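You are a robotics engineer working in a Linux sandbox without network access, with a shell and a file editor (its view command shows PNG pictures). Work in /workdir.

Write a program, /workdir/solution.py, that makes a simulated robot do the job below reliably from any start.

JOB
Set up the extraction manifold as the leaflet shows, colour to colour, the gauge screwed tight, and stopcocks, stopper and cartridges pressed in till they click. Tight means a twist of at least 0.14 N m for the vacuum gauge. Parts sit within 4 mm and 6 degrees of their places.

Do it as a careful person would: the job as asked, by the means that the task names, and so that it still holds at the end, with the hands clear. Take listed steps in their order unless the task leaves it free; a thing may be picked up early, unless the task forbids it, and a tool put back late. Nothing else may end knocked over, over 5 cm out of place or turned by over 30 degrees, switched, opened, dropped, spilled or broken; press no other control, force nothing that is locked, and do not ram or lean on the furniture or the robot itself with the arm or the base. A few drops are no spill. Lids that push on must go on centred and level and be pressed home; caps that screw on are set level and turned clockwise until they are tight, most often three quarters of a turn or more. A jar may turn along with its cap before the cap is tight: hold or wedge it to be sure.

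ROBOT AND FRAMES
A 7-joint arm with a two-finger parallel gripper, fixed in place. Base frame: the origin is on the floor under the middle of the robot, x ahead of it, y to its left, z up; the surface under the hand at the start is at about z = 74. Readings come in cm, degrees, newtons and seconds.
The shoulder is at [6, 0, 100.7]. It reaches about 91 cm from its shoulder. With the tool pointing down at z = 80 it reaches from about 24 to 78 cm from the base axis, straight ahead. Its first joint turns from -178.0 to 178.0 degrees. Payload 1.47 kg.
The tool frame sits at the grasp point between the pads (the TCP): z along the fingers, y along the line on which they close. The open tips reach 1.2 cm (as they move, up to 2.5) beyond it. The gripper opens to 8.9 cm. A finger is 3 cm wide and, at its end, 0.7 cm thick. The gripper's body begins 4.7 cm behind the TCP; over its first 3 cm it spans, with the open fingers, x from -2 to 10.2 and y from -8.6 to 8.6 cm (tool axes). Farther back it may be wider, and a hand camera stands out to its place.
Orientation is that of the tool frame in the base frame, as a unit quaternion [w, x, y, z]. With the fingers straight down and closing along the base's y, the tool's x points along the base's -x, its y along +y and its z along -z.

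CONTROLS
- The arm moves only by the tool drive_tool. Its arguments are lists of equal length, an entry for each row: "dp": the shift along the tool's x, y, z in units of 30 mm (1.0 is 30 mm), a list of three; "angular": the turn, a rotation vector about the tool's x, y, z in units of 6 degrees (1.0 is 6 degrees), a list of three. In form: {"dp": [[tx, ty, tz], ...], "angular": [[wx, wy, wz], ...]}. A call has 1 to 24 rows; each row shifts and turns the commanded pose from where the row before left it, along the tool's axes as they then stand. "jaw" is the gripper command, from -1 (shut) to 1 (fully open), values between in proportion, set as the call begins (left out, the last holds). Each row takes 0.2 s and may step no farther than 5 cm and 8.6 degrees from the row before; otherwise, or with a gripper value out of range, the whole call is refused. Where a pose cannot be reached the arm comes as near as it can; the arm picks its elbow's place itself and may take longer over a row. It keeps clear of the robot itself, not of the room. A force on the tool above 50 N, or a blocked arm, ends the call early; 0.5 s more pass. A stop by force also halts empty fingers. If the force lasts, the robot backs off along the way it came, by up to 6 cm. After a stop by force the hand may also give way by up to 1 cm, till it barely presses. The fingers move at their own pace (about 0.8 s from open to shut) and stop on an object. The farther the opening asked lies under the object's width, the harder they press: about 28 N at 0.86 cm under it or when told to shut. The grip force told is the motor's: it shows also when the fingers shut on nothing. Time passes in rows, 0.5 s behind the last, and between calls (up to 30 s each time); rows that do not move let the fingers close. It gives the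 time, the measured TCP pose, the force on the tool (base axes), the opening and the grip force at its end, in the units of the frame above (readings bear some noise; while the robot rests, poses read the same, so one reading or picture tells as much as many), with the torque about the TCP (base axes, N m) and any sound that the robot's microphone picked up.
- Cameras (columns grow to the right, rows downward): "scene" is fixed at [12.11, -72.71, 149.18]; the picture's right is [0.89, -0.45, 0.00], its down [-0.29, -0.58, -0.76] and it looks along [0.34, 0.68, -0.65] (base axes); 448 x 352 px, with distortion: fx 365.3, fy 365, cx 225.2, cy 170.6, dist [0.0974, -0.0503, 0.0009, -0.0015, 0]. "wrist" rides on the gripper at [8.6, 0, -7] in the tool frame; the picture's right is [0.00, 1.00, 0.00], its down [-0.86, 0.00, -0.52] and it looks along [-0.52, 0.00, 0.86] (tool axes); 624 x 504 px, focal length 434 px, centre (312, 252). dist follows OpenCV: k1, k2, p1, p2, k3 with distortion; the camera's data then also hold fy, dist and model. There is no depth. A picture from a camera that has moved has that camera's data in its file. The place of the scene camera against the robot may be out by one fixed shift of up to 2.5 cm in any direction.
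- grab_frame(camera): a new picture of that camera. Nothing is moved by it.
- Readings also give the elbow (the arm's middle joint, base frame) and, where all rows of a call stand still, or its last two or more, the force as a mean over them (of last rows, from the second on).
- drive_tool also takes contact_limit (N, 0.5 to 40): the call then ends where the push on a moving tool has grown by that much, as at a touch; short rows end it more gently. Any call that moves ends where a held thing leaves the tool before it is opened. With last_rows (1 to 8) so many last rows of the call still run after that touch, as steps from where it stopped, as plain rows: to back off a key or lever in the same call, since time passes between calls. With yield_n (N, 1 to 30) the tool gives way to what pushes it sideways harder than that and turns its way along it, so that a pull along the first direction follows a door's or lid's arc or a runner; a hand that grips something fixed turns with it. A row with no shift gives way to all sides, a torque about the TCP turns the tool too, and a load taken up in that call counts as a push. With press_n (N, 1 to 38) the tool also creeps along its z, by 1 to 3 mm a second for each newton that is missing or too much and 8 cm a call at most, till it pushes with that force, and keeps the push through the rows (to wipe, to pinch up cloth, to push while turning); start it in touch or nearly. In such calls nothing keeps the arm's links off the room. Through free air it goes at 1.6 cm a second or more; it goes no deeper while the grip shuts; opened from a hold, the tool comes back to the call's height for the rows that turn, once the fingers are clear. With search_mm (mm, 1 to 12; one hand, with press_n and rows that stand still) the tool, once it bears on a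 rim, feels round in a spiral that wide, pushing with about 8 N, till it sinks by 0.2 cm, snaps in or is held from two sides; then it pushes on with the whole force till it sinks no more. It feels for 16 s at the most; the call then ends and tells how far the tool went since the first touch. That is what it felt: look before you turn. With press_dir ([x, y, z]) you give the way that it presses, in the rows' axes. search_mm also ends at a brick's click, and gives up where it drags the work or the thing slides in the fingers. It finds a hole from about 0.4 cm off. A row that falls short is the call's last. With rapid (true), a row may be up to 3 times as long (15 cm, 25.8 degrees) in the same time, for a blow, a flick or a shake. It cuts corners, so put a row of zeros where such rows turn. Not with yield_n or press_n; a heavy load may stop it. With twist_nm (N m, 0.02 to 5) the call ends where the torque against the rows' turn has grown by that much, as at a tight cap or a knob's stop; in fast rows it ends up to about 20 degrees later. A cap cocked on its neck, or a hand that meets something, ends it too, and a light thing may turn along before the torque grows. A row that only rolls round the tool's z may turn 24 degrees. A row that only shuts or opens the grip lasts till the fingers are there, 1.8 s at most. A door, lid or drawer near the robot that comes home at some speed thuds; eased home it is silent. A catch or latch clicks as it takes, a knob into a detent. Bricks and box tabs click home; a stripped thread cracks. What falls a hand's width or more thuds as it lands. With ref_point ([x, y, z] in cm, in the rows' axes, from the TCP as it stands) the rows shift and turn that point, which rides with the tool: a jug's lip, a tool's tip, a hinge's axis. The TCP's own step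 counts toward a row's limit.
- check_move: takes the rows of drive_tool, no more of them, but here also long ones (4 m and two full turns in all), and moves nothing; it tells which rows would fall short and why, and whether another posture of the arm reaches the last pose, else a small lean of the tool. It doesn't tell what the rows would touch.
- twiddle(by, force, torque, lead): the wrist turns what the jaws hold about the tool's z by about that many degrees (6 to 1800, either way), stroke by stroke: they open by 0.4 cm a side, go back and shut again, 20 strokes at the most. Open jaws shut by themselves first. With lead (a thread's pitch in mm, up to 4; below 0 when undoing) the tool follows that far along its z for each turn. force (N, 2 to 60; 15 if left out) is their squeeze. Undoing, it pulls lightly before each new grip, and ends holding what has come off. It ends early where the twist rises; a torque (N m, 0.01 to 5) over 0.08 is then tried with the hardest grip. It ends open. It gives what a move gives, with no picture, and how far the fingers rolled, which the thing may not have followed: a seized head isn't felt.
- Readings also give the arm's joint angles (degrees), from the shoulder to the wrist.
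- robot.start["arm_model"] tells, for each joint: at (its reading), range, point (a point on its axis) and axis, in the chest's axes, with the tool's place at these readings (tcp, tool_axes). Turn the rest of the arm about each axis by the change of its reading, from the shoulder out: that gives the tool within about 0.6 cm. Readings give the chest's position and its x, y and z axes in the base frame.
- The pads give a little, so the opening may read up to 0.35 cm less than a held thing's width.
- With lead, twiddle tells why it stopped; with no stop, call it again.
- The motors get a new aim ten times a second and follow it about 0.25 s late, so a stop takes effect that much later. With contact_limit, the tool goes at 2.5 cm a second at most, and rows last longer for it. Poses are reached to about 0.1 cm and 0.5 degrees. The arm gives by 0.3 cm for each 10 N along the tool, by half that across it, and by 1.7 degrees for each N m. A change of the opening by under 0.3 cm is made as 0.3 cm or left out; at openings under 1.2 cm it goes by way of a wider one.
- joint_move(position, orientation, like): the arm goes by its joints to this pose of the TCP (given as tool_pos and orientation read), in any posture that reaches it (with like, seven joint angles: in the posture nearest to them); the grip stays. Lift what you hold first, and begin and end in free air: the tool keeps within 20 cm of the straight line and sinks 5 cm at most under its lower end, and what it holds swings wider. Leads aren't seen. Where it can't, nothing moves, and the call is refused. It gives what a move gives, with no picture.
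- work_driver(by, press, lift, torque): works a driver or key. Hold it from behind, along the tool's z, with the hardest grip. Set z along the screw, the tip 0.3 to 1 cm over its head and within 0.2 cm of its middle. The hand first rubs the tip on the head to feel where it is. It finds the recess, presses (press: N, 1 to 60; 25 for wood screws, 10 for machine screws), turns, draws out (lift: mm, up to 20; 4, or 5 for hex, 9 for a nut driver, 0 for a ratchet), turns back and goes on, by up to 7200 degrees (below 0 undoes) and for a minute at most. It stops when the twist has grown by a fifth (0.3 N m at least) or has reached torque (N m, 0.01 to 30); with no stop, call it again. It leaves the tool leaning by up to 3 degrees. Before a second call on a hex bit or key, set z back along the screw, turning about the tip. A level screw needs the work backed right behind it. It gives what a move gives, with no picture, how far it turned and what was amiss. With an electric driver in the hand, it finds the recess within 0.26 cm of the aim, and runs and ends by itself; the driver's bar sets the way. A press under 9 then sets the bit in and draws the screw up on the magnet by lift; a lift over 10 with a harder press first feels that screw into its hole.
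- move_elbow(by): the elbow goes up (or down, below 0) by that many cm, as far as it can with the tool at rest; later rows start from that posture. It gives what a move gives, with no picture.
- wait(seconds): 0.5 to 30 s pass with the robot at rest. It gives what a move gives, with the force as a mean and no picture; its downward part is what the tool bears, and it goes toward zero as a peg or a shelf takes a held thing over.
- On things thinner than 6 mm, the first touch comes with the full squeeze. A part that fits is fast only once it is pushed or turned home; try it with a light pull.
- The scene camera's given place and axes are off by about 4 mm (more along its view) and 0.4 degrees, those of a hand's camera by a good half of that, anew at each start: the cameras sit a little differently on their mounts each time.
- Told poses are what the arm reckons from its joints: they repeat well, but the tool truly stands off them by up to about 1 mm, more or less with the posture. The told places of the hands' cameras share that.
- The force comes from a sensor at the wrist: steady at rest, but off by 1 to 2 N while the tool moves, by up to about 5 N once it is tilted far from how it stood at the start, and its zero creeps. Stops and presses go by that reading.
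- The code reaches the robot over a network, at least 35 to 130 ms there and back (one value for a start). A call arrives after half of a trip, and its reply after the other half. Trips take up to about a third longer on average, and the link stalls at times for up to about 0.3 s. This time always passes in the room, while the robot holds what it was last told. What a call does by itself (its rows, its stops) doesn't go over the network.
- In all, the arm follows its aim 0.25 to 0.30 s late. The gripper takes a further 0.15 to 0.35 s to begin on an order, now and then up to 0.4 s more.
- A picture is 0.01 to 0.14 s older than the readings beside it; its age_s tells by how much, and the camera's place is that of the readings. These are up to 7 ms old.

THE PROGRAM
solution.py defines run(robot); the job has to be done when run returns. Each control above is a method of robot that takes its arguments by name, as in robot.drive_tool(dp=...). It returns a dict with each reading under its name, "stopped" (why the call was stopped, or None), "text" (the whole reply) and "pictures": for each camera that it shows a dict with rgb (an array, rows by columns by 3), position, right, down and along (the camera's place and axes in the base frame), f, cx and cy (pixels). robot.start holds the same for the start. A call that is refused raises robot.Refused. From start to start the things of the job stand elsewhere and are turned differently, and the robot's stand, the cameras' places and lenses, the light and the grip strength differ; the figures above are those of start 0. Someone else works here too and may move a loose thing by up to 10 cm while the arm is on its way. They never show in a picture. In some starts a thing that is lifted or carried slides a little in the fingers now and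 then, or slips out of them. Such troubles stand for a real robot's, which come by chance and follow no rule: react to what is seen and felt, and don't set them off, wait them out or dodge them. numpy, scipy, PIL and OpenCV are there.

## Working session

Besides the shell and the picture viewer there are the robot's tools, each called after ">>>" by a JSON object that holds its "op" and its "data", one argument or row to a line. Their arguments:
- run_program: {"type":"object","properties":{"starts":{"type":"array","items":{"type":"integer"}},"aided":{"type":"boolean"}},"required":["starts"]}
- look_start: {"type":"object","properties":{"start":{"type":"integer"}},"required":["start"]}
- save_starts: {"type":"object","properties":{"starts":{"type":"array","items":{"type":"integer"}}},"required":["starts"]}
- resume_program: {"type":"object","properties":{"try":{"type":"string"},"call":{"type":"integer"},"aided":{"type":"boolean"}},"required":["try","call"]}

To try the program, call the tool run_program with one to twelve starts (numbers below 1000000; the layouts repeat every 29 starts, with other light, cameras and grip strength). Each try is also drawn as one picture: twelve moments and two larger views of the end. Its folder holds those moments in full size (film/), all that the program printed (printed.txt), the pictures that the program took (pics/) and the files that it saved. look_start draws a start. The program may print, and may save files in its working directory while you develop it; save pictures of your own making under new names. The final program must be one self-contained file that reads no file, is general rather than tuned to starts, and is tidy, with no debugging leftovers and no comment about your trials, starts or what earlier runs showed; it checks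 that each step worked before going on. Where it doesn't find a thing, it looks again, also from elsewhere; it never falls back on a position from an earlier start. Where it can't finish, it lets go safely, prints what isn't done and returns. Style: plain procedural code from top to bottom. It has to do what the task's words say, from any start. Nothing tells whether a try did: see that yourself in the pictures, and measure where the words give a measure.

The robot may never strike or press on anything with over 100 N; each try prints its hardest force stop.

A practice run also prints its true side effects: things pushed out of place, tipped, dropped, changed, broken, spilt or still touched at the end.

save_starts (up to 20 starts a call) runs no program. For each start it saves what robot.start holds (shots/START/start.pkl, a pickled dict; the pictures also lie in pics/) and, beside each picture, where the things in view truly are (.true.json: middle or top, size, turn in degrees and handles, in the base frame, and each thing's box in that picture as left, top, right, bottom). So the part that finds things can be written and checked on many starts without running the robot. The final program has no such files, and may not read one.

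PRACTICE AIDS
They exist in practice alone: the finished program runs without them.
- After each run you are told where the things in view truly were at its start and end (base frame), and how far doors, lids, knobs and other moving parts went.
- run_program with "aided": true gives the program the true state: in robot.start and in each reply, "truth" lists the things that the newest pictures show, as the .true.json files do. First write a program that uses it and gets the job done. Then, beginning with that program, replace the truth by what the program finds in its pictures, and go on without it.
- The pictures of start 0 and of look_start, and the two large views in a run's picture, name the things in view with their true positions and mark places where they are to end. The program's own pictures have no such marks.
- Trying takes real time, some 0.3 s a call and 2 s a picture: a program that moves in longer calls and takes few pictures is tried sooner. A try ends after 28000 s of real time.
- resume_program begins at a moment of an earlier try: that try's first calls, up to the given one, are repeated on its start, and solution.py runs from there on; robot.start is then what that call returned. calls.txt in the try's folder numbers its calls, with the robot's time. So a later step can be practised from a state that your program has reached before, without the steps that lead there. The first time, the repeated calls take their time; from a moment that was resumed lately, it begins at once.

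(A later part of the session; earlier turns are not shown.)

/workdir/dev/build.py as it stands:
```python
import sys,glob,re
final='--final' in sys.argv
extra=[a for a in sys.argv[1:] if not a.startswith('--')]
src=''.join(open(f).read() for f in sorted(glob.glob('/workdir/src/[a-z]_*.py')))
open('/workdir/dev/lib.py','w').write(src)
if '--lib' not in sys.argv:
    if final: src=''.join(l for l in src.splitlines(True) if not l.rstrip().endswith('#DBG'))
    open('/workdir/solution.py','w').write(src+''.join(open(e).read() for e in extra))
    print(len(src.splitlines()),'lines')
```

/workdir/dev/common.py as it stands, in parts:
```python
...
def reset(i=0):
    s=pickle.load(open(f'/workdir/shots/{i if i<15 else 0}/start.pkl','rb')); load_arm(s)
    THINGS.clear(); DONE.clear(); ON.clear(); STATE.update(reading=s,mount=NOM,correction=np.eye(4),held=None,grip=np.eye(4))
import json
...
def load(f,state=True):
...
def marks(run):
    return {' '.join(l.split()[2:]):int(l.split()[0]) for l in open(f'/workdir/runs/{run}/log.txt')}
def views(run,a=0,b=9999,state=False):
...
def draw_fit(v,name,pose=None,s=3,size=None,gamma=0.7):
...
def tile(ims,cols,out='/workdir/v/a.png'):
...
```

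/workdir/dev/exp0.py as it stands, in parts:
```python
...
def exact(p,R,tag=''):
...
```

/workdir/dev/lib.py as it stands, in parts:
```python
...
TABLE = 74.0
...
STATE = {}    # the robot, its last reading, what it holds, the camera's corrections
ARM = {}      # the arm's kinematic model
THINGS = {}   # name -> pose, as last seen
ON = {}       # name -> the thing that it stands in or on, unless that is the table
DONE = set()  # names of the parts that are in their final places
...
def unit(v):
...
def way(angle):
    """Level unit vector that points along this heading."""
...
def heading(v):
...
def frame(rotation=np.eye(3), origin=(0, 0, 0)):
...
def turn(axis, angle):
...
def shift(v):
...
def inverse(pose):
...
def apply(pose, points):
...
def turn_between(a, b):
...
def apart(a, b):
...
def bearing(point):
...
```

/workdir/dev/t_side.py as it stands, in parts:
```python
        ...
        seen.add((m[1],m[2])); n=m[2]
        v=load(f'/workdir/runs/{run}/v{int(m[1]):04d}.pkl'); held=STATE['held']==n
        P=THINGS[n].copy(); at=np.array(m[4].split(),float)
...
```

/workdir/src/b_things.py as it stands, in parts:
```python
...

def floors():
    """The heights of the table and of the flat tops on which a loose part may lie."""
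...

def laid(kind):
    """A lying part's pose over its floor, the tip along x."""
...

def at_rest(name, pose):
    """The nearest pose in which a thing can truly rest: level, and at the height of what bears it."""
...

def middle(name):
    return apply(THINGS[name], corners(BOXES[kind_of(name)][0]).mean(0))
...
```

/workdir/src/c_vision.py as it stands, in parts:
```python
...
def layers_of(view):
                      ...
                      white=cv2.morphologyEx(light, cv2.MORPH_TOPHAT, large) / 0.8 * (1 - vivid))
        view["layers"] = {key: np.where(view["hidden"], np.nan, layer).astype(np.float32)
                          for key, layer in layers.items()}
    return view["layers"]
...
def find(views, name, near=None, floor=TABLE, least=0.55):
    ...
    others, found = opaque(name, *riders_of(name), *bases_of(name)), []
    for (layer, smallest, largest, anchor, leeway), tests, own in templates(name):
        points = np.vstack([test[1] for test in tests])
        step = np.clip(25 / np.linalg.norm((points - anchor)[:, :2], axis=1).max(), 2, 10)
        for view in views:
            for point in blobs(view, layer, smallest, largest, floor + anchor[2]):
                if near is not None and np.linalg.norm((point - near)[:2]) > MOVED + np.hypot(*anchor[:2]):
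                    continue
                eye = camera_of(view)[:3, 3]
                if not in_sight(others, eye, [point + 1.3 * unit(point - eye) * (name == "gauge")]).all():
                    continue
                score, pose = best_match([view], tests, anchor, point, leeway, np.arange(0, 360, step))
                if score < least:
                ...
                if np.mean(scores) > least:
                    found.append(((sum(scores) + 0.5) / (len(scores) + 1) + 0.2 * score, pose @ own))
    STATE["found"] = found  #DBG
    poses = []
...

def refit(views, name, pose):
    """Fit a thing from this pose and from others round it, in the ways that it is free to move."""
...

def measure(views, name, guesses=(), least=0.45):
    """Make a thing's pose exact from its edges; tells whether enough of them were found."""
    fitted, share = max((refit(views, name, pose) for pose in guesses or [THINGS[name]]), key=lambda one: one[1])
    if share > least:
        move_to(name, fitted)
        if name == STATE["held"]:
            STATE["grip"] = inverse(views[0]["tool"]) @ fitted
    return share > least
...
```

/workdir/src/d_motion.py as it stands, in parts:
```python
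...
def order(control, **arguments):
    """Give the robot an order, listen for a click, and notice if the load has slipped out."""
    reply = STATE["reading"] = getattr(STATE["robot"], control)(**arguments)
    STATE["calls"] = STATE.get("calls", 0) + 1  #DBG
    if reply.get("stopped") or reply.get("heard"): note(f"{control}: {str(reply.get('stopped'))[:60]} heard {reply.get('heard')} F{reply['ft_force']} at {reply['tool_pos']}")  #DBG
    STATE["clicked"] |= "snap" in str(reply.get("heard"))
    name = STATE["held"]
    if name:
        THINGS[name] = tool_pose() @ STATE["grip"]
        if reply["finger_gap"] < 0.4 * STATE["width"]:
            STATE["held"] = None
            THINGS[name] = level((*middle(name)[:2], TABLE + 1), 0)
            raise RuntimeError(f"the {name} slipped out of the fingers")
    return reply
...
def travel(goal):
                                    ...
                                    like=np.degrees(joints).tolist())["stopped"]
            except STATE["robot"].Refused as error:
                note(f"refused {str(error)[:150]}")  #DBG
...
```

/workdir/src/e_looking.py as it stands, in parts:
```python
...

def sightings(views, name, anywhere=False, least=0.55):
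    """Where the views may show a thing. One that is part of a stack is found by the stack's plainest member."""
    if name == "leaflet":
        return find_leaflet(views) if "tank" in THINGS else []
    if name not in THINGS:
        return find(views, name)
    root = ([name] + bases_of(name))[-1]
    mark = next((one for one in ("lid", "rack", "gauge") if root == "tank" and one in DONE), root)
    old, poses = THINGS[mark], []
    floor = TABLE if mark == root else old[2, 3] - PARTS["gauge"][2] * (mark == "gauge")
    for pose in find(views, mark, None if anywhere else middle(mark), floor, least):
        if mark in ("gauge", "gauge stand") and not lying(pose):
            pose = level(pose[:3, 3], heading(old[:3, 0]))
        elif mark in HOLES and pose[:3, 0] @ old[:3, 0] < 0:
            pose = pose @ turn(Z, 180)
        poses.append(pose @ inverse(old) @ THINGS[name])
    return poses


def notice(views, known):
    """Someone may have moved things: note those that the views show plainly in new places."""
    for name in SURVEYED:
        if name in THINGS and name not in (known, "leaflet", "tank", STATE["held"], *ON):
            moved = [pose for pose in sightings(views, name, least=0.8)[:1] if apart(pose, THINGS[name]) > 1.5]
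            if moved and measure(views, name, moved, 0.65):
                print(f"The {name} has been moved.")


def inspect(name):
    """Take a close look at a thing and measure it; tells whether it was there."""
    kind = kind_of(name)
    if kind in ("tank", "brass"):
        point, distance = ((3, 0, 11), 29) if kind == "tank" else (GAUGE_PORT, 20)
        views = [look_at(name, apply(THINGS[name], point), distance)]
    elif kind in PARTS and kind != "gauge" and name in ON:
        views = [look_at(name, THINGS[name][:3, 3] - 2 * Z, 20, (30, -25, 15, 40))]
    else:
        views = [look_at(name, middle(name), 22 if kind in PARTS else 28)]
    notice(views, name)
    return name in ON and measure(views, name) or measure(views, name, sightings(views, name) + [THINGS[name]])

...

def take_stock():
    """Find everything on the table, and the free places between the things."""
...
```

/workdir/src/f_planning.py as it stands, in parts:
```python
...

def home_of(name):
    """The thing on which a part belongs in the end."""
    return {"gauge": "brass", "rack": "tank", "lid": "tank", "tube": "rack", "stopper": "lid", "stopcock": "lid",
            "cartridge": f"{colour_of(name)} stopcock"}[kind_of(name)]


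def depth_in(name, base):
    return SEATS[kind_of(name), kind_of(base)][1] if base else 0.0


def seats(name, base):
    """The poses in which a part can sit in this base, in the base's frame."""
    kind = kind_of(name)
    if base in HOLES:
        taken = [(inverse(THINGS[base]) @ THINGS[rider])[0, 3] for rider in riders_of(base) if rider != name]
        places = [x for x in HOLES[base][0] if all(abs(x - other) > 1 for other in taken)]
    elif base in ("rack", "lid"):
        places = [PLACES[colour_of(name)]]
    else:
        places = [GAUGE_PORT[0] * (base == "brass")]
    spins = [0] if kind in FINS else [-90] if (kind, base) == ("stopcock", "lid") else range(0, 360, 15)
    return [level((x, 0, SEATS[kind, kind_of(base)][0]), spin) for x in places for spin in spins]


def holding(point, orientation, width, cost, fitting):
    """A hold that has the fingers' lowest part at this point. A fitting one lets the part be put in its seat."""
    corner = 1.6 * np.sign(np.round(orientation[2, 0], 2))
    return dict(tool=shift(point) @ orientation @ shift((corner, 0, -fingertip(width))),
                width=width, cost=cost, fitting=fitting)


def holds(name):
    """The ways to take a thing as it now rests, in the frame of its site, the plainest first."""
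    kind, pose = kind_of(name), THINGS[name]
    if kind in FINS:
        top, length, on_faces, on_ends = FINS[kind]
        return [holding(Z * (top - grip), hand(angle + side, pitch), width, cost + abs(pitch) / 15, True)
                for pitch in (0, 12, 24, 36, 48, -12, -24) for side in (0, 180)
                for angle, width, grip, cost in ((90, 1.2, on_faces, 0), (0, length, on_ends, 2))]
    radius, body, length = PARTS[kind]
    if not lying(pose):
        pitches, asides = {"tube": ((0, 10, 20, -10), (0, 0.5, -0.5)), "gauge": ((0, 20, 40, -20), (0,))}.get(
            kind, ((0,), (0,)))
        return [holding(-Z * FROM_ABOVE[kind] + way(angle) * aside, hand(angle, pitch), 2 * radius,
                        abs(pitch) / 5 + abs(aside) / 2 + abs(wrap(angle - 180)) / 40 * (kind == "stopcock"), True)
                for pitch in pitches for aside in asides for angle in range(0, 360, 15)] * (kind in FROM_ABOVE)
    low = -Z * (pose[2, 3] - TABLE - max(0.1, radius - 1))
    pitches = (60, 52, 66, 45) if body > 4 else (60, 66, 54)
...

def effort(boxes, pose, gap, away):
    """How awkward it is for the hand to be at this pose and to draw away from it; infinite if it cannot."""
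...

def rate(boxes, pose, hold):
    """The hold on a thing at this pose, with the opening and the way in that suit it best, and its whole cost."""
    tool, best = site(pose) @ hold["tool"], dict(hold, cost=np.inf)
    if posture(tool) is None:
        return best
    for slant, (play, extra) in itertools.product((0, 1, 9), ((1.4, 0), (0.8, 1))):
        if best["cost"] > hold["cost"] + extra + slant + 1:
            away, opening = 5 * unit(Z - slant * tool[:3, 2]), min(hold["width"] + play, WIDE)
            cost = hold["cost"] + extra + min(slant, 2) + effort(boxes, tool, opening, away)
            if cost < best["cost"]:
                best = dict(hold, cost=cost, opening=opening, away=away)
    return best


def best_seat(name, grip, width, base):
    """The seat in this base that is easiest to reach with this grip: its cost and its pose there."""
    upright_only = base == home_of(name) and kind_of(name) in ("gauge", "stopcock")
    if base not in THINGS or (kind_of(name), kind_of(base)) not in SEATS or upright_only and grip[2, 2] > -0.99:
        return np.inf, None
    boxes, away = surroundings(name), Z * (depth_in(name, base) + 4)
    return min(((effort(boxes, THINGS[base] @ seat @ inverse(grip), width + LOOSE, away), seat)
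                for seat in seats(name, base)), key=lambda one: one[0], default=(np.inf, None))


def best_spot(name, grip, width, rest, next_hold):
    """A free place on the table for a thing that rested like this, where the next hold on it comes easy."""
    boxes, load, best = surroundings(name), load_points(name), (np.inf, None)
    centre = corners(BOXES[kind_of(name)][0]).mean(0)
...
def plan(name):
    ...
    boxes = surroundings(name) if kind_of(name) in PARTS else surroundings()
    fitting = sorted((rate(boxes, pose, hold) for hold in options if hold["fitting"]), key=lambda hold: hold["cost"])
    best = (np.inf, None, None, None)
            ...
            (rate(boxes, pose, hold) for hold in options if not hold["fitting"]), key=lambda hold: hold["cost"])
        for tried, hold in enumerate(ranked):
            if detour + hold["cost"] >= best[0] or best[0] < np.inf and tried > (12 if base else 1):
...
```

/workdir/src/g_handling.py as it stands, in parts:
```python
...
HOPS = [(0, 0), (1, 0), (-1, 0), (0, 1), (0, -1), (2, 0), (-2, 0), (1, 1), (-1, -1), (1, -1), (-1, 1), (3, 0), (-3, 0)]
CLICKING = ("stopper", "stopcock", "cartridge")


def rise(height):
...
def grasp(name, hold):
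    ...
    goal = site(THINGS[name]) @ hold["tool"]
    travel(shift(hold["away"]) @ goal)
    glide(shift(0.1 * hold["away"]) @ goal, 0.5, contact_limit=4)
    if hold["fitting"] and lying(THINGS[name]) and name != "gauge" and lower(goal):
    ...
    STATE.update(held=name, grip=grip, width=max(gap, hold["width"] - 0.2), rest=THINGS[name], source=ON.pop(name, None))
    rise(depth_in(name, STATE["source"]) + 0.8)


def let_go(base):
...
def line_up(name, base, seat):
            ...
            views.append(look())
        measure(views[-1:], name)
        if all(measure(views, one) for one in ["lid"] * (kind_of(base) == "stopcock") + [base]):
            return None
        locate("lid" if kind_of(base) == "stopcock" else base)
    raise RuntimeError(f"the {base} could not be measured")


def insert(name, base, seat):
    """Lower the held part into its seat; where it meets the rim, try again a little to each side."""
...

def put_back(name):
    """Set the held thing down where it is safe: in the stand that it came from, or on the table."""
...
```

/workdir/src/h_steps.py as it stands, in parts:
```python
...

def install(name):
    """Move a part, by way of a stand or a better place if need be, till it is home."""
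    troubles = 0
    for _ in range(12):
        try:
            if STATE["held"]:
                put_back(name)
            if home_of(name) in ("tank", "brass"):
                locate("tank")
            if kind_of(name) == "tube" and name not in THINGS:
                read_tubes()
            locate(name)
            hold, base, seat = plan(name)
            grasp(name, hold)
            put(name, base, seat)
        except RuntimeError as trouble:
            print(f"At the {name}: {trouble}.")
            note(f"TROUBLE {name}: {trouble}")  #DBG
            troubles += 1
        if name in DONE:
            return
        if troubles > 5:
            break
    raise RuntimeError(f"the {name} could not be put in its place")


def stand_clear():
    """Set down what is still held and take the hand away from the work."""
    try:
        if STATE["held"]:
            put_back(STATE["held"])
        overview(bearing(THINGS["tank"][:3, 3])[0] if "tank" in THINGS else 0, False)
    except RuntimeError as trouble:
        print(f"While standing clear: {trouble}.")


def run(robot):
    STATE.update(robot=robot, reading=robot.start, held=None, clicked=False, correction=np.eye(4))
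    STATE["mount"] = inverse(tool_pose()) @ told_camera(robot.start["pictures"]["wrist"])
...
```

```bash
cd /workdir; cp -r src /tmp/src_before_ctx9; python - <<'EOF'
import re
def sub(f, old, new):
    s=open(f'/workdir/src/{f}').read()
    assert s.count(old)==1, (f, s.count(old), old[:60])
    open(f'/workdir/src/{f}','w').write(s.replace(old,new))
def between(f, a, b, new):
    s=open(f'/workdir/src/{f}').read()
    i=s.index(a); j=s.index(b,i+1) if b else len(s)
    open(f'/workdir/src/{f}','w').write(s[:i]+new+s[j:])
open('/workdir/dev/ed.py','w').write('''def sub(f, old, new):
    s=open(f'/workdir/src/{f}').read()
    assert s.count(old)==1, (f, s.count(old), old[:60])
    open(f'/workdir/src/{f}','w').write(s.replace(old,new))
def between(f, a, b, new):
    s=open(f'/workdir/src/{f}').read()
    i=s.index(a); j=s.index(b,i+1) if b else len(s)
    open(f'/workdir/src/{f}','w').write(s[:i]+new+s[j:])
''')

between('b_things.py','def at_rest(','def middle(', '''def home_of(name):
    """The thing on which a part belongs in the end."""
    return {"gauge": "brass", "rack": "tank", "lid": "tank", "tube": "rack", "stopper": "lid", "stopcock": "lid",
            "cartridge": f"{colour_of(name)} stopcock"}[kind_of(name)]


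def sockets_for(name):
    """The things in which a part can sit."""
    return [base for base, pose in THINGS.items() if (kind_of(name), kind_of(base)) in SEATS and not lying(pose)]


def at_rest(name, pose):
    """The nearest pose in which a thing can truly rest: level, and at the height of what bears it."""
    kind, own = kind_of(name), np.eye(4)
    heights = [TABLE + (PARTS[kind][2] if kind in PARTS else 0)]
    heights += [THINGS[base][2, 3] + SEATS[kind, kind_of(base)][0] for base in sockets_for(name)]
    if kind in PARTS and lying(pose):
        own, heights = laid(kind) @ turn(Z, heading((inverse(site(pose) @ laid(kind)) @ pose)[:3, 0])), floors()
    floor = min(heights, key=lambda height: abs(height + own[2, 3] - pose[2, 3]))
    return shift(Z * (floor - pose[2, 3])) @ site(pose) @ own


''')
between('f_planning.py','def home_of(','def depth_in(','')

between('c_vision.py','def refit(','def measure(', '''def freedoms(tool, name, pose):
    """The axes along and about which a thing may be off this pose, by how much, and other poses it may have."""
    kind, held = kind_of(name), name == STATE["held"]
    if held and kind in PARTS:
        aside, along = unit(np.cross(tool[:3, 1], pose[:3, 2])), pose[:3, 2]
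        tilts = (1, 0.5) if abs(tool[:3, 2] @ along) > 0.95 else (4, 2)
        return (np.array([aside, np.cross(along, aside), along]).T, (0.06, 0.05, 0.4, *tilts, 15),
                [pose @ shift(Z * slid) for slid in (-0.3, 0.3, -0.6)])
    if held:
        return tool[:3, :3], (0.5, 0.2, 0.5, 2, 8, 2), [shift(-Z * slid) @ pose for slid in (0.4, 0.8)]
    if kind in PARTS and lying(pose):
        return (site(pose)[:3, :3], (0.5, 0.5, 0.06, 15, 0.2, 10),
                [pose @ shift(Z * along) for along in (-0.4, 0.4)]
                + [turned(pose, (0, 0, -PARTS[kind][1] / 2), angle) for angle in (-14, 14)])
    return (np.eye(3), (0.5, 0.5, 0.08, 0.3, 0.3, 15 if kind in PARTS else 3),
            [turned(pose, GAUGE_PORT, side * angle) for angle in range(2, 32, 2) for side in (-1, 1)
             if kind == "tank"])


def refit(views, name, pose):
    """Fit a thing from this pose and from others round it; if that is poor, let it lean as well."""
    held = name == STATE["held"]
    pose = pose if held else at_rest(name, pose)
    axes, spread, others = freedoms(views[0]["tool"], name, pose)
    fitted, share = pose, 0.0
    for prior in [pose] + others:
        fitted, share = max((fitted, share), fit(views, name, prior, axes, spread), key=lambda one: one[1])
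        if share > 0.75:
            break
    if kind_of(name) == "stopcock" and not held and ON.get(name) != "lid":
        fitted, share = fit(views, name, at_rest(name, handle_side(views, name, fitted)), axes, spread, (4, 3, 2, 2))
    if 0.2 < share < 0.65 and name not in ON:
        leaning, more = fit(views, name, fitted, axes, np.maximum(spread, (0.3, 0.3, 0.4, 6, 6, 0)))
        if more > share + 0.15:
            note(f"leaning {share:.2f}")  #DBG
            fitted, share = leaning, more
    note(f"measure {name} {share:.2f} d{((fitted - pose)[:3, 3] @ axes).round(2)} r{(pose[:3, :3] @ turn_between(pose, fitted) @ axes).round(1)} at {fitted[:3, 3].round(2)}")  #DBG
    return fitted, share


''')
EOF
cat > dev/t_re.py <<'EOF'
"""re-run every logged measure of a run with the present code: t_re.py run pattern"""
from common import *
import re
run,pat=sys.argv[1:3]; mode=sys.argv[3] if len(sys.argv)>3 else 'any'
reset(int(run.split('start')[1])); ims=[]; seen=set()
for l in open(f'/workdir/runs/{run}/log.txt'):
    m=re.match(r'(\d+) t\d+ measure (.*?) (\d\.\d\d) d',l)
    if not m or not re.fullmatch(pat,m[2]) or (m[1],m[2]) in seen: continue
    seen.add((m[1],m[2])); f=f'/workdir/runs/{run}/v{int(m[1]):04d}.pkl'
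    if not os.path.exists(f): continue
    v=load(f); n=m[2]; held=STATE['held']==n
    if n not in THINGS or mode=='held' and not held or mode=='free' and held: continue
    STATE['log']=[]; p,s=refit([v],n,THINGS[n])
    t=re.sub(r' +',' ',' | '.join(x.split(' ',2)[2] for x in STATE['log']).replace('measure ','').split(' at ')[0])
    print(m[1],'H' if held else 'L' if lying(p) else 'U',m[3],t)
    ims.append(draw_fit(v,n,p,4,220,.6))
if ims: tile(ims[:24],6)
EOF
cd dev; python t_re.py 015_start0 '.*(cartridge|stopcock|stopper)' held; python t_re.py 015_start9 '.*(cartridge|stopcock|stopper)' held
```

```text
566 H 0.63 stopper 0.56 d[-0.01 -0. -0.06] r[ 2.1 -0.6 -1. ]
669 H 0.42 red stopcock 0.58 d[-0.06 -0. 0.03] r[ 1.2 3. -7.7]
732 H 0.62 red stopcock 0.53 d[ 0.03 0.01 -0.1 ] r[-0.2 -0.2 1.1]
787 H 0.38 yellow stopcock 0.48 d[-0.06 0.02 0.02] r[ 2.1 2.9 -14.7]
849 H 0.59 yellow stopcock 0.57 d[ 0.02 0.01 -0.07] r[-0. -0.2 0.4]
909 H 0.33 green stopcock 0.47 d[-0.02 -0. -0.02] r[ 3. 0.9 -6. ]
949 H 0.50 green stopcock 0.44 d[ 0.03 -0.01 -0.04] r[-0.2 -0.1 0.8]
1004 H 0.39 blue stopcock 0.52 d[-0.05 0.01 -0.01] r[ 2.6 2.6 15.7]
1065 H 0.53 blue stopcock 0.49 d[ 0.03 -0. -0.09] r[ 0. -0.2 -1.5]
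1122 H 0.28 purple stopcock 0.52 d[ 0.01 -0.01 -0.08] r[ 2. 0. -8.4]
1152 H 0.46 purple stopcock 0.45 d[-0. -0.02 -0.01] r[-0.7 0.1 -0.7]
1205 H 0.45 red cartridge 0.50 d[-0.01 0. -0.11] r[ 0.2 -0.8 -0.1]
1214 H 0.46 red cartridge 0.49 d[-0.01 0. -0.11] r[ 0.2 -0.8 -0.1]
1319 H 0.35 red cartridge 0.30 d[ 0. -0. -0.1] r[ 0.1 -2.1 -0.2]
1422 H 0.37 red cartridge 0.27 d[-0.02 -0.02 -0.04] r[-0.1 3.3 -0.2]
1529 H 0.50 yellow cartridge 0.53 d[-0. 0.02 -0.08] r[-0.1 -0.5 0. ]
1635 H 0.48 yellow cartridge 0.52 d[-0.01 0.01 -0.08] r[ 0. -0.6 -0. ]
1739 H 0.50 yellow cartridge 0.49 d[-0.01 0.01 -0.11] r[ 0.1 -0.8 -0. ]
1843 H 0.48 yellow cartridge 0.54 d[-0.01 0.01 0. ] r[ 0. -0.4 -0. ]
1949 H 0.50 yellow cartridge 0.53 d[-0.01 0.01 -0.11] r[-0.1 -1.1 0.1]
2055 H 0.48 yellow cartridge 0.52 d[-0.01 0.02 0.02] r[-0.2 -0.6 0.1]
585 H 0.53 leaning 0.60 | stopper 0.91 d[ 0.37 0.01 -0.07] r[-0.9 0.9 0.1]
649 H 0.32 leaning 0.58 | red stopcock 0.74 d[-0.2 0. -0.42] r[-6. 6.3 -1.4]
726 H 0.65 red stopcock 0.61 d[ 0.06 0.01 -0.23] r[ 0.3 -0.4 0.5]
777 H 0.44 yellow stopcock 0.56 d[-0.06 0.02 -0.04] r[ 0.7 3.3 -11.8]
842 H 0.69 yellow stopcock 0.55 d[ 0.02 0. -0.11] r[ 0.5 -0.2 0.1]
902 H 0.32 leaning 0.45 | green stopcock 0.61 d[-0.08 -0.02 0.2 ] r[ -0. 8.9 -10. ]
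992 H 0.46 green stopcock 0.45 d[ 0.01 0.01 -0.02] r[-0. -0. 1.]
1045 H 0.43 leaning 0.49 | blue stopcock 0.69 d[-0. 0.07 -0.08] r[-2.9 9. 0.8]
1103 H 0.54 blue stopcock 0.49 d[ 0.03 0.02 -0.03] r[ 0.7 -0.2 0.7]
1160 H 0.33 purple stopcock 0.42 d[-0.05 0.01 -0.05] r[ 1.7 2.2 -6.8]
1220 H 0.47 purple stopcock 0.50 d[-0.02 -0.01 -0.03] r[-0.1 0.2 0.1]
```

```bash
cd /workdir/dev; python t_re.py 015_start0 '.*(cartridge|stopcock|stopper)' held >/dev/null
```

```text
(no output)
```

View /workdir/v/a.png

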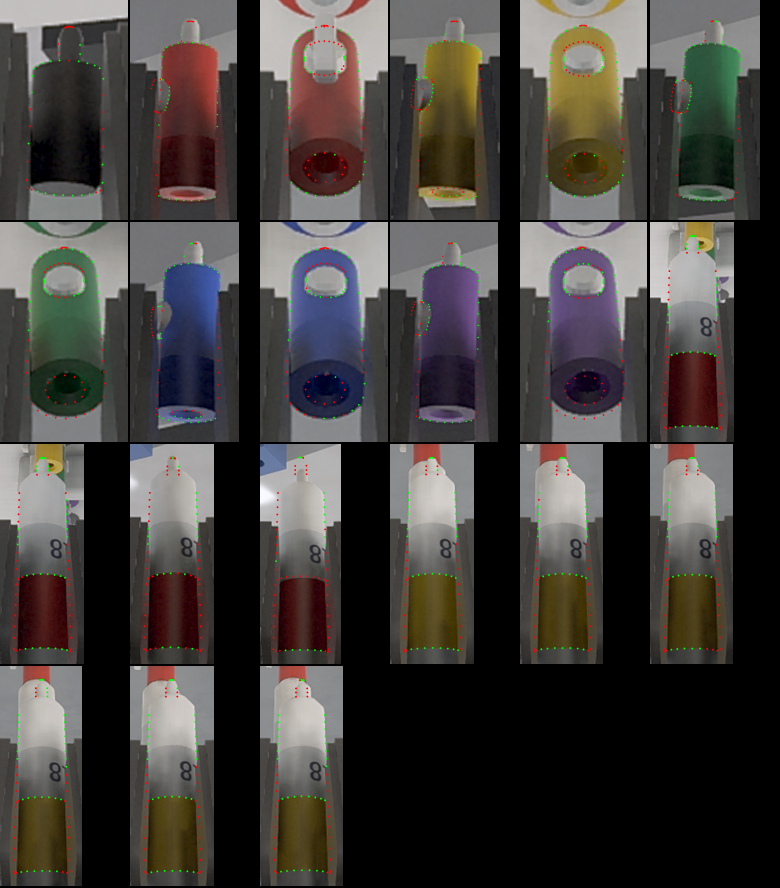

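```bash
cd /workdir; python - <<'EOF'
import sys; sys.path.insert(0,'/workdir/dev')
from ed import *

# ---- things
between('b_things.py','def floors(','def laid(', '''def floors(point=None):
    """The heights of the table and of the flat tops on which a part may lie; or of those under this point."""
    tops = [(THINGS[name], BOXES[name][0]) for name in ("lid", "rack", *HOLES) if name in THINGS]
    return [TABLE] + [pose[2, 3] + box[5] for pose, box in tops
                      if point is None or (np.abs(apply(inverse(pose), point)[:2]) < box[1:4:2]).all()]


''')
sub('b_things.py','def middle(name):','''def seats(name, base):
    """The poses in which a part can sit in this base, in the base's frame."""
    kind = kind_of(name)
    if base in HOLES:
        taken = [(inverse(THINGS[base]) @ THINGS[rider])[0, 3] for rider in riders_of(base) if rider != name]
        places = [x for x in HOLES[base][0] if all(abs(x - other) > 1 for other in taken)]
    elif base in ("rack", "lid"):
        places = [PLACES[colour_of(name)]]
    else:
        places = [GAUGE_PORT[0] * (base == "brass")]
    spins = [0] if base == "tank" else [-90] if (kind, base) == ("stopcock", "lid") else range(0, 360, 15)
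    return [level((x, 0, SEATS[kind, kind_of(base)][0]), spin) for x in places for spin in spins]


def is_home(name):
    """Whether a part, as last seen, sits in its place."""
    base = home_of(name)
    return ON.get(name) == base and apart(THINGS[base] @ seats(name, base)[0], THINGS[name]) < 0.4


def mark_fallen(name, into_seat):
    """Note where a lost thing is to be looked for first: in a seat right under it, or on the floor there."""
    kind, pose = kind_of(name), THINGS[name]
    ON.pop(name, None)
    DONE.discard(name)
    for base in sockets_for(name) * into_seat:
        for seat in seats(name, base):
            if np.linalg.norm((THINGS[base] @ seat - pose)[:2, 3]) < 1.2:
                ON[name], THINGS[name] = base, level((THINGS[base] @ seat)[:3, 3], heading(pose[:3, 0]))
                return
    place = level((*pose[:2, 3], max(floors(pose[:3, 3])) if kind in PARTS else TABLE), heading(site(pose)[:3, 0]))
    THINGS[name] = place @ laid(kind) if kind in PARTS else place


def middle(name):''')
between('f_planning.py','def seats(','def holding(','')

# ---- vision
sub('c_vision.py','''        view["layers"] = {key: np.where(view["hidden"], np.nan, layer).astype(np.float32)
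''','''        view["layers"] = {key: np.where(view["hidden"] * (key != "vivid"), np.nan, layer).astype(np.float32)
''')
sub('c_vision.py','''    for (layer, smallest, largest, anchor, leeway), tests, own in templates(name):
        points = np.vstack([test[1] for test in tests])
''','''    for (layer, smallest, largest, anchor, leeway), tests, own in templates(name):
        doubtful = floor > TABLE and lying(own)    # on a pale floor, the part's pale ends do not show
        tests = tests[:2] if doubtful else tests
        points = np.vstack([test[1] for test in tests])
''')
sub('c_vision.py','''                eye = camera_of(view)[:3, 3]
                if not in_sight(others''','''                eye = camera_of(view)[:3, 3]
                if doubtful and floor != max(floors(point)):
                    continue
                if not in_sight(others''')
sub('c_vision.py','''                    found.append(((sum(scores) + 0.5) / (len(scores) + 1) + 0.2 * score, pose @ own))
''','''                    found += [((sum(scores) + 0.5) / (len(scores) + 1) + 0.2 * score, turned(pose, anchor, spin) @ own)
                              for spin in (0, 180)[:1 + doubtful]]
''')
sub('c_vision.py','''    if share > least:
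        move_to(name, fitted)
        if name == STATE["held"]:
''','''    least -= 0.2 * (name == STATE["held"])    # it is dim between the fingers
    if share > least:
        move_to(name, fitted)
        if name == STATE["held"]:
''')

# ---- motion
sub('d_motion.py','''        if reply["finger_gap"] < 0.4 * STATE["width"]:
            STATE["held"] = None
            THINGS[name] = level((*middle(name)[:2], TABLE + 1), 0)
''','''        if reply["finger_gap"] < 0.4 * STATE["width"] or "left the tool" in str(reply["stopped"]):
            STATE["held"] = None
            mark_fallen(name, True)
''')
sub('d_motion.py','''    reply = STATE["reading"] = getattr(STATE["robot"], control)(**arguments)
''','''    try:
        reply = STATE["reading"] = getattr(STATE["robot"], control)(**arguments)
    except STATE["robot"].Refused as refusal:
        raise ValueError(f"a move was refused: {refusal}") from None
''')
sub('d_motion.py','except STATE["robot"].Refused as error:','except ValueError as error:')

# ---- looking
between('e_looking.py','def sightings(','def take_stock(', '''def sightings(views, name, anywhere=False, least=0.55):
    """Where the views may show a thing. One that is part of a stack is found by the stack's plainest member."""
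    if name == "leaflet":
        return find_leaflet(views) if "tank" in THINGS else []
    if name not in THINGS:
        return find(views, name)
    root = ([name] + bases_of(name))[-1]
    mark = next((one for one in ("lid", "rack", "gauge") if root == "tank" and one in DONE), root)
    old, poses = THINGS[mark], []
    heights = [TABLE if mark == root else old[2, 3] - PARTS["gauge"][2] * (mark == "gauge")]
    if mark == root and kind_of(mark) in PARTS and (anywhere or old[2, 3] > TABLE + 2):
        heights = floors()
    for floor in heights:
        for pose in find(views, mark, None if anywhere else middle(mark), floor, least):
            if mark in ("gauge", "gauge stand") and not lying(pose):
                pose = level(pose[:3, 3], heading(old[:3, 0]))
            elif mark in HOLES and pose[:3, 0] @ old[:3, 0] < 0:
                pose = pose @ turn(Z, 180)
            poses.append(pose @ inverse(old) @ THINGS[name])
    return poses


def notice(views, known):
    """Measure what lies close to a thing. Someone may have moved others: note those now plainly elsewhere."""
    around = apply(THINGS[known], load_points(known))
    for name in SURVEYED:
        if name in THINGS and name not in (known, "leaflet", "tank", STATE["held"], *ON):
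            moved = [pose for pose in sightings(views, name, least=0.8)[:1] if apart(pose, THINGS[name]) > 1.5]
            close = distances(stack([(THINGS[name], BOXES[kind_of(name)][0])]), around).min() < 2.5
            if (moved or close) and not measure(views, name, least=0.6) and moved and measure(views, name, moved, 0.65):
                print(f"The {name} has been moved.")


def inspect(name):
    """Take a close look at a thing and measure it; tells whether it was there."""
    kind = kind_of(name)
    if kind in ("tank", "brass"):
        point, distance = ((3, 0, 11), 29) if kind == "tank" else (GAUGE_PORT, 20)
        views = [look_at(name, apply(THINGS[name], point), distance)]
    elif kind in PARTS and kind != "gauge" and name in ON:
        views = [look_at(name, THINGS[name][:3, 3] - 2 * Z, 20, (30, -25, 15, 40))]
    else:
        views = [look_at(name, middle(name), 22 if kind in PARTS else 28)]
    found = name in ON and measure(views, name) or measure(views, name, sightings(views, name) + [THINGS[name]])
    notice(views, name)
    return found


def locate(name):
    """Make a thing's pose exact. Where it has gone, look farther and farther afield."""
    if inspect(name):
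        return
    if name in ON and name != "brass":
        locate(ON[name])
        if inspect(name):
            return
        mark_fallen(name, False)
    root = ([name] + bases_of(name))[-1]
    for offset in (None, 11, -5):
        note(f"searching {name} {offset}")  #DBG
        views = [look_at(name, middle(name), 34)] if offset is None else survey(offset)
        for pose in sightings(views, name, anywhere=True):
            move_to(root, pose @ inverse(THINGS[name]) @ THINGS[root])
            if inspect(name):
                return
    raise RuntimeError(f"the {name} is not to be found")


''')

# ---- planning
between('f_planning.py','    low = -Z * (pose[2, 3] - TABLE','def effort(', '''    low = -Z * (LYING[kind][0] - max(0.1, radius - 1) - 0.1 * (pose[2, 3] > TABLE + 2.5))
    found = [holding(X * FROM_BEHIND[kind] + low, hand(0, pitch), 2 * radius, abs(pitch - 60) / 5, True)
             for pitch in ((60, 52, 66, 45) if body > 4 else (60, 66, 54))]
    across = 2.05 if kind == "stopcock" and abs(pose[2, 0]) < 0.6 else 2 * radius
    waist = {"stopcock": 2.0, "cartridge": 3.6}.get(kind, body / 2)
    for angle, pitch in itertools.product(range(0, 360, 15), (0, 10, 20, 40, 55, -10, -20, -35)):
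        sine, cosine = np.abs(way(angle)[1::-1])
        endwise = length * sine + across * cosine < (across + 3.2 * sine) / max(cosine, 0.01)
        width = length * sine + across * cosine if endwise else (across + 3.2 * sine) / cosine
        cost = abs(pitch) / 20 + 12 * sine * cosine + 3 * endwise
        insets = (0, 1.1, -1.1) if pitch == 0 else [np.sign(pitch) * s for s in (0.2, 1, 2) if s * abs(pitch) < 22]
        alongs = (0,) if endwise or body < 3 else (0, 1, -1) if body < 4 else (0, 1.2, -1.2, 2.2, -2.2)
        found += [holding(X * (length / 2 if endwise else waist + along) + low - inset * way(angle), hand(angle, pitch),
                          width, cost + abs(along) + abs(inset), False)
                  for inset in insets for along in alongs if width < 8]
    return found


''')
between('f_planning.py','def rate(','def best_seat(', '''def rate(boxes, pose, hold):
    """The hold on a thing at this pose, with the opening and the way in that suit it best, and its whole cost."""
    tool, best = site(pose) @ hold["tool"], dict(hold, cost=np.inf)
    if clearance(boxes, tool, hold["width"] + 0.6, low=True) < -0.05:
        return best
    failures = sum(apart(tool, old) < 0.8 and np.linalg.norm(turn_between(tool, old)) < 5 for old in STATE["failed"])
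    for slant, (play, extra) in itertools.product((0, 1, 9), ((1.4, 0), (0.9, 1), (0.6, 2))):
        cost = hold["cost"] + 5 * failures + extra + min(slant, 2)
        if best["cost"] > cost + 1:
            away, opening = 5 * unit(Z - slant * tool[:3, 2]), min(hold["width"] + play, WIDE)
            cost += effort(boxes, tool, opening, away)
            if cost < best["cost"]:
                best = dict(hold, cost=cost, opening=opening, away=away)
    return best


def rank(boxes, pose, options, margin):
    """The holds that come within this margin of the best, rated and in order."""
    rated, least = [], np.inf
    for hold in sorted(options, key=lambda hold: hold["cost"]):
        if hold["cost"] < least + margin:
            rated.append(rate(boxes, pose, hold))
            least = min(least, rated[-1]["cost"])
    return sorted(rated, key=lambda hold: hold["cost"])


''')
between('f_planning.py','    fitting = sorted((rate(','        for tried, hold in', '''    fitting = rank(boxes, pose, [hold for hold in options if hold["fitting"]], 6)
    best, home = (np.inf, None, None, None), home_of(name)
    for detour, base in ((0, home), (4, f"{kind_of(name)} stand"), (10, None)):
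        stays = base == ON.get(name, "") and (base != home or kind_of(name) == "stopcock")
        if best[0] < detour or stays or base is None and name in ON:
            continue
        ranked = fitting if base or kind_of(name) in FINS else rank(
            boxes, pose, [hold for hold in options if not hold["fitting"]], 0)
''')

# ---- handling
sub('g_handling.py','''    travel(shift(hold["away"]) @ goal)
    glide(shift(0.1''','''    STATE["failed"].append(goal)
    travel(shift(hold["away"]) @ goal)
    glide(shift(0.1''')
sub('g_handling.py','''    rise(depth_in(name, STATE["source"]) + 0.8)
''','''    rise(depth_in(name, STATE["source"]) + 0.8)
    STATE["failed"].pop()
''')
sub('g_handling.py','''        measure(views[-1:], name)
''','''        measure(views[-1:], name)
        if (kind_of(name), base) == ("stopcock", "lid"):
            scores = [handle_score(views[-1], name, THINGS[name] @ turn(Z, spin)) for spin in (0, 180)]
            note(f"handle {np.round(scores)}")  #DBG
            if scores[0] < max(scores[1], 0):
                raise RuntimeError(f"the handle of the {name} is not on the side where it was seen")
''')
between('g_handling.py','def insert(','def put_back(', '''def sink(name, target):
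    """Press the held part lightly for as long as it sinks; gives its height over the target."""
    before, height = np.inf, (THINGS[name] - target)[2, 3]
    while 0.15 < height < before - 0.1:
        press(7, min(24, 5 + int(3 * height)))
        before, height = height, (THINGS[name] - target)[2, 3]
    return height


def insert(name, base, seat):
    """Lower the held part into its seat; where it meets the rim, look again and try a little to each side."""
    thread = THREAD * (base == "brass")
    depth, target = depth_in(name, base) - thread, shift(Z * thread) @ THINGS[base] @ seat
    end, hops = -Z * (PARTS[kind_of(name)][2] if kind_of(name) in PARTS else 0), list(HOPS)
    for _ in HOPS:
        goal, tip = target @ inverse(STATE["grip"]), apply(STATE["grip"], end)
        offset = apply(turn(Z, heading(goal[:3, 0])), (*hops[0], 0)) * (0.16 if kind_of(name) in CLICKING else 0.25)
        settle(shift(offset + Z * (depth + 0.35)) @ goal, tip)
        lower(shift(offset) @ goal, depth)
        note(f"hop {hops[0]} h{(THINGS[name] - target)[2, 3]:.2f} off {(apply(tool_pose(), tip) - apply(goal, tip))[:2].round(2)}")  #DBG
        height = sink(name, target)
        if height < min(0.4, depth / 2):
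            return
        rise(max(depth + 0.6 - height, 0.5))
        measure([look()], name)
        if np.linalg.norm(apply(STATE["grip"], end) - tip) < 0.15:
            hops.pop(0)
    raise RuntimeError(f"the {name} would not go into the {base}")


def press_till_click(name, forces):
    for force in forces:
        if not STATE["clicked"]:
            press(force)
    press(2, 4)
    if STATE["clicked"]:
        DONE.add(name)


def push_home(name):
    """Press on the top of a part that stands loose in its socket with the shut fingertips, till it clicks."""
    boxes = surroundings(name)
    goal = min((shift(THINGS[name][:3, 3]) @ hand(angle) @ shift(-Z * fingertip(0)) for angle in range(0, 360, 15)),
               key=lambda pose: effort(boxes, pose, 0, 4 * Z))
    travel(shift(3 * Z) @ goal)
    set_jaws(0)
    settle(shift(0.6 * Z) @ goal)
    STATE["clicked"] = False
    lower(goal)
    press_till_click(name, (15, 22, 29, 36))
    rise(4)
    if name not in DONE:
        raise RuntimeError(f"the {name} did not click")


def screw_tight():
    """Turn the gauge till the twist is well over what is asked. If it binds at once, it is askew: undo it."""
    STATE["held"], ON["gauge"], rolled, tight = None, "brass", 0, False
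    for _ in range(4):
        if not tight:
            reply = order("twiddle", by=1080, force=15, torque=0.2, lead=1)
            rolled, tight = rolled + reply["fingers rolled"], "rose to the torque" in str(reply["stopped"])
            note(f"twiddle {rolled} {reply['stopped']}")  #DBG
    if tight and rolled < 200 and not STATE["turned"]:
        order("twiddle", by=-rolled - 120, force=25, lead=-1)
        set_jaws(STATE["width"] + LOOSE)
    elif tight:
        DONE.add("gauge")
    STATE["turned"] = True
    rise(5)


def put(name, base, seat):
    """Set the held thing into a seat of this base, or down on the table; let go, and see how it stands."""
    clicks = base == home_of(name) and kind_of(name) in CLICKING
    if base is None:
        goal = seat @ inverse(STATE["grip"])
        travel(shift(2.5 * Z) @ goal)
        lower(goal)
    else:
        line_up(name, base, seat)
        STATE["clicked"] = False
        insert(name, base, seat)
    if clicks:
        press_till_click(name, (12, 18, 24))
    if base == "brass":
        screw_tight()
    else:
        let_go(base)
    THINGS[name] = THINGS[base] @ seat if base else seat
    if not measure([look()], name) and name not in DONE:
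        locate(name)
    if base: note(f"seated {name} {(inverse(THINGS[base] @ seat) @ THINGS[name])[:3, 3].round(2)} {turn_between(THINGS[base] @ seat, THINGS[name]).round(1)}")  #DBG
    if clicks and name not in DONE and is_home(name):
        push_home(name)


''')
sub('g_handling.py','CLICKING = ("stopper", "stopcock", "cartridge")\n','CLICKING = ("stopper", "stopcock", "cartridge")\nTHREAD = 0.45    # how far the gauge sinks as it is screwed in\n')

between('h_steps.py','def install(','def stand_clear(', '''def install(name):
    """Move a part, by way of a stand or a better place if need be, till it is home."""
    kind, troubles, seen = kind_of(name), 0, False
    for _ in range(16):
        try:
            if STATE["held"]:
                put_back(name)
            if not seen and home_of(name) in ("tank", "brass"):
                locate("tank")
            if kind == "tube" and name not in THINGS:
                read_tubes()
            if not seen:
                locate(name)
            seen = False
            if not is_home(name) or kind in ("gauge", "stopcock"):
                hold, base, seat = plan(name)
                grasp(name, hold)
                put(name, base, seat)
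                seen = base != home_of(name)
            elif kind in CLICKING:
                push_home(name)
        except (RuntimeError, ValueError) as trouble:
            print(f"At the {name}: {trouble}.")
            note(f"TROUBLE {name}: {trouble}")  #DBG
            troubles += 1
        else:
            if kind in ("rack", "tube", "lid") and is_home(name):
                DONE.add(name)
        if name in DONE:
            return
        if troubles > 6:
            break
    raise RuntimeError(f"the {name} could not be put in its place")


''')
sub('h_steps.py','''    except RuntimeError as trouble:
        print(f"While standing''','''    except (RuntimeError, ValueError) as trouble:
        print(f"While standing''')
sub('h_steps.py','''    except RuntimeError as trouble:
        print(f"Stopped''','''    except (RuntimeError, ValueError) as trouble:
        print(f"Stopped''')
sub('h_steps.py','held=None, clicked=False, correction=np.eye(4))','held=None, clicked=False, turned=False, failed=[],\n                 correction=np.eye(4))')
EOF
sed -i 's/held=None,grip=np.eye(4))/held=None,grip=np.eye(4),failed=[])/' dev/common.py
cd dev; time python t_plan.py 1 7 12 4
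```

```text
1 85s 306 g:T12.9,S5.7,H0.6 r:H1.3 rt:H3.8(4s) yt:H3.8(7s) gt:H3.1(4s) bt:H3.8(7s) pt:H3.0(5s) l:H2.5 s:T16.3(6s),H2.6 rs:T14.6(8s),S6.1,H0.9 ys:FAIL gs:T13.4,S6.5,H3.4 bs:T19.0,S6.8,H1.6 ps:T14.5,S6.1,H3.4 rc:H4.4 yc:T13.8(4s),H3.0 gc:H2.9 bc:T13.2,H2.1 pc:T20.3(5s),H3.2
7 70s 262 g:H3.4 r:H1.3 rt:H3.8 yt:H3.9(5s) gt:H2.9(4s) bt:H4.0(5s) pt:H3.0(5s) l:H4.5 s:T16.3(5s),H1.4 rs:T14.0(6s),S5.2,H0.9 ys:T23.9(6s),S6.1,H3.5 gs:T14.2(4s),S6.1,H3.5 bs:S6.5,H1.6 ps:T12.4,S5.2,H3.4 rc:T15.1,H2.2 yc:T12.1,H1.9 gc:T13.3,H3.4 bc:T13.1,H1.1 pc:H9.4
12 79s 249 g:H0.9 r:H1.4 rt:H3.7 yt:H3.6(6s) gt:H2.9 bt:H3.7(6s) pt:H3.0(5s) l:H6.6 s:T13.8,H1.3 rs:T12.1,S5.4,H0.9 ys:T12.0(4s),S5.4,H3.5 gs:T14.1(5s),S5.3,H3.5 bs:T11.4,S4.9,H1.6 ps:T15.2(7s),S5.1,H3.4 rc:T15.1(6s),H1.5 yc:H4.6 gc:T18.6(4s),H1.6 bc:H5.6 pc:T12.6(5s),H1.4
4 79s 294 g:H2.5 r:H4.2 rt:H3.6 yt:H3.7(5s) gt:H2.9(4s) bt:H3.7(5s) pt:H3.0(4s) l:H4.6 s:T14.8(5s),H1.5 rs:T16.9(7s),S5.2,H1.0 ys:T14.4(4s),S6.2,H3.4 gs:T14.3(8s),S5.2,H3.5 bs:S10.7,H1.7 ps:T14.2,S6.2,H3.4 rc:H6.4 yc:T21.2(4s),H5.2 gc:T12.3,H2.0 bc:T12.7,H2.3 pc:T13.6,H2.9
real	5m13.959s
user	5m2.775s
sys	0m5.856s
```

```bash
cd /workdir/dev; cat > t_cr2.py <<'EOF'
from t_plan import *
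i,n=int(sys.argv[1]),sys.argv[2]
stock(i)
for m in STEPS[:STEPS.index(n)]:
    b=home_of(m); THINGS[m]=THINGS[b]@seats(m,b)[0]; ON[m]=b
pose=THINGS[n]; print(apply(inverse(THINGS['tank']),[pose[:3,3],apply(pose,(0,0,-3.8))]).round(2), bearing(middle(n)), heading(THINGS['tank'][:3,0]), heading(site(pose)[:3,0]))
boxes=surroundings(n); res=[]
for h in holds(n):
    tool=site(pose)@h['tool']; pts,needs=hand_points(h['width']+.6)
    r=room_for(boxes,apply(tool,pts),needs,True)
    if r>-.4:
        j=posture(tool)
        res.append((round(r,2),None if j is None else round(room_for(boxes,*arm_points(j)),1),round(h['cost'],1),round(heading(tool[:3,0])),round(np.degrees(np.arcsin(tool[2,0]))),round(h['width'],1),round(rate(boxes,pose,h)['cost'],1)))
print(len(res)); 
for r in sorted(res,key=lambda r:-r[0])[:40]: print(r)
EOF
python t_cr2.py 1 'yellow stopcock'
```

```text
[[ 8.13 -7.52  0.6 ]
 [ 4.33 -7.48  0.6 ]] (np.float64(-6.578830740744285), np.float64(33.06335696919842)) -88.17403506711665 91.16159558775631
13
(np.float64(0.98), None, np.float64(6.0), 1, 55, np.float64(3.8), inf)
(np.float64(0.31), None, np.float64(8.9), 16, 55, np.float64(4.2), inf)
(np.float64(0.25), None, np.float64(8.9), -14, 55, np.float64(4.2), inf)
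(np.float64(0.18), None, np.float64(5.0), -179, -35, np.float64(3.8), inf)
(np.float64(-0.07), None, np.float64(5.2), 1, 40, np.float64(3.8), inf)
(np.float64(-0.22), None, np.float64(5.0), -179, -20, np.float64(3.8), inf)
(np.float64(-0.3), None, np.float64(8.2), 16, 40, np.float64(4.2), inf)
(np.float64(-0.32), None, np.float64(11.1), 31, 55, np.float64(4.3), inf)
(np.float64(-0.34), None, np.float64(12.0), 46, 55, np.float64(4.1), inf)
(np.float64(-0.36), None, np.float64(11.1), -29, 55, np.float64(4.3), inf)
(np.float64(-0.36), None, np.float64(8.2), -14, 40, np.float64(4.2), inf)
(np.float64(-0.37), None, np.float64(12.0), -44, 55, np.float64(4.1), inf)
(np.float64(-0.38), None, np.float64(8.0), 166, -35, np.float64(4.2), inf)
```

```bash
cd /workdir; cat > /tmp/tail1.py <<'EOF'


def run(robot):
    STATE.update(robot=robot, reading=robot.start, held=None, clicked=False, turned=False, failed=[], correction=np.eye(4))
    STATE["mount"] = inverse(tool_pose()) @ told_camera(robot.start["pictures"]["wrist"])
    load_arm(robot.start)
    out = open("reach.txt", "w")
    print(np.degrees(ARM["limits"]).round().tolist(), file=out)
    base = ARM["points"][0] * (1, 1, 0)
    for rel in (0, 150, 165, 174):
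        top = shift(base + way(-6) * 36 + Z * 104) @ hand(-6 + rel)
        for like7 in (-rel,):
            try:
                order("joint_move", position=top[:3, 3].tolist(), orientation=quaternion(top), like=[-6, -10, 0, 60, 0, 70, like7])
            except ValueError as e:
                print(e, file=out)
        print("rel", rel, STATE["reading"]["joint angles"], file=out)
        for r in (24, 27, 30, 33):
            for lean in (0, 10, 20, 30, 40):
                pose = shift(base + way(-6) * r + Z * 74.3) @ hand(-6 + rel, lean if rel == 0 else -lean) @ shift(-2.5 * Z)
                step = inverse(tool_pose()) @ pose
                rep = robot.check_move(dp=[(step[:3, 3] / 3).tolist()], angular=[(turn_between(np.eye(4), step) / 6).tolist()])
                print(rel, r, lean, posture(pose) is not None, rep["text"][:330].replace("\n", " "), file=out)
    out.close()
EOF
python dev/build.py /tmp/tail1.py
```

```text
1694 lines
```

>>> {"op": "run_program", "data": {
  "starts": [1],
  "aided": true
}}

```text
start 1: the program ran to its end; ended at 15 s after 84 calls; force stops 0; side effects: none; picture: runs/016_start1/film.png
truly, at the start (base frame, cm): collection rack middle [40.6, 31.4, 79.6], turned -93.0 degrees; manifold lid middle [55.9, 32.6, 77.3], turned -107.0 degrees; red collection tube middle [31.7, 27.2, 79.5], turned -88.0 degrees; yellow collection tube middle [31.4, 37.4, 79.5], turned -88.0 degrees; green collection tube middle [31.8, 23.8, 79.5], turned -88.0 degrees; blue collection tube middle [31.5, 34.0, 79.5], turned -88.0 degrees; purple collection tube middle [31.6, 30.6, 79.5], turned -88.0 degrees; red stopcock middle [59.2, 4.2, 74.7], turned -143.0 degrees; red extraction cartridge middle [62.4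, -24.3, 74.9], turned 90.0 degrees; yellow stopcock middle [39.6, -3.9, 74.5], turned 2.0 degrees; yellow extraction cartridge middle [71.9, -30.3, 74.9], turned -123.0 degrees; green stopcock middle [33.1, -45.7, 74.5], turned 45.0 degrees; green extraction cartridge middle [23.0, -37.9, 74.8], turned -73.0 degrees; blue stopcock middle [55.5, -8.0, 74.5], turned 15.0 degrees; blue extraction cartridge middle [60.5, -15.9, 74.9], turned -34.0 degrees; purple stopcock middle [26.9, -6.0, 74.5], turned 79.0 degrees
truly, at the end (base frame, cm): collection rack middle [40.6, 31.4, 79.6], turned -93.0 degrees; manifold lid middle [55.9, 32.6, 77.3], turned -107.0 degrees; red collection tube middle [31.7, 27.2, 79.5], turned -88.0 degrees; yellow collection tube middle [31.4, 37.4, 79.5], turned -88.0 degrees; green collection tube middle [31.8, 23.8, 79.5], turned -88.0 degrees; blue collection tube middle [31.5, 34.0, 79.5], turned -88.0 degrees; purple collection tube middle [31.6, 30.6, 79.5], turned -88.0 degrees; red stopcock middle [59.2, 4.2, 74.7], turned -143.0 degrees; red extraction cartridge middle [62.4, -24.3, 74.9], turned 90.0 degrees; yellow stopcock middle [39.6, -3.9, 74.5], turned 2.0 degrees; yellow extraction cartridge middle [71.9, -30.3, 74.9], turned -123.0 degrees; green stopcock middle [33.1, -45.7, 74.5], turned 45.0 degrees; green extraction cartridge middle [23.0, -37.9, 74.8], turned -73.0 degrees; blue stopcock middle [55.5, -8.0, 74.5], turned 15.0 degrees; blue extraction cartridge middle [60.5, -15.9, 74.9], turned -34.0 degrees; purple stopcock middle [26.9, -6.0, 74.5], turned 79.0 degrees
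```

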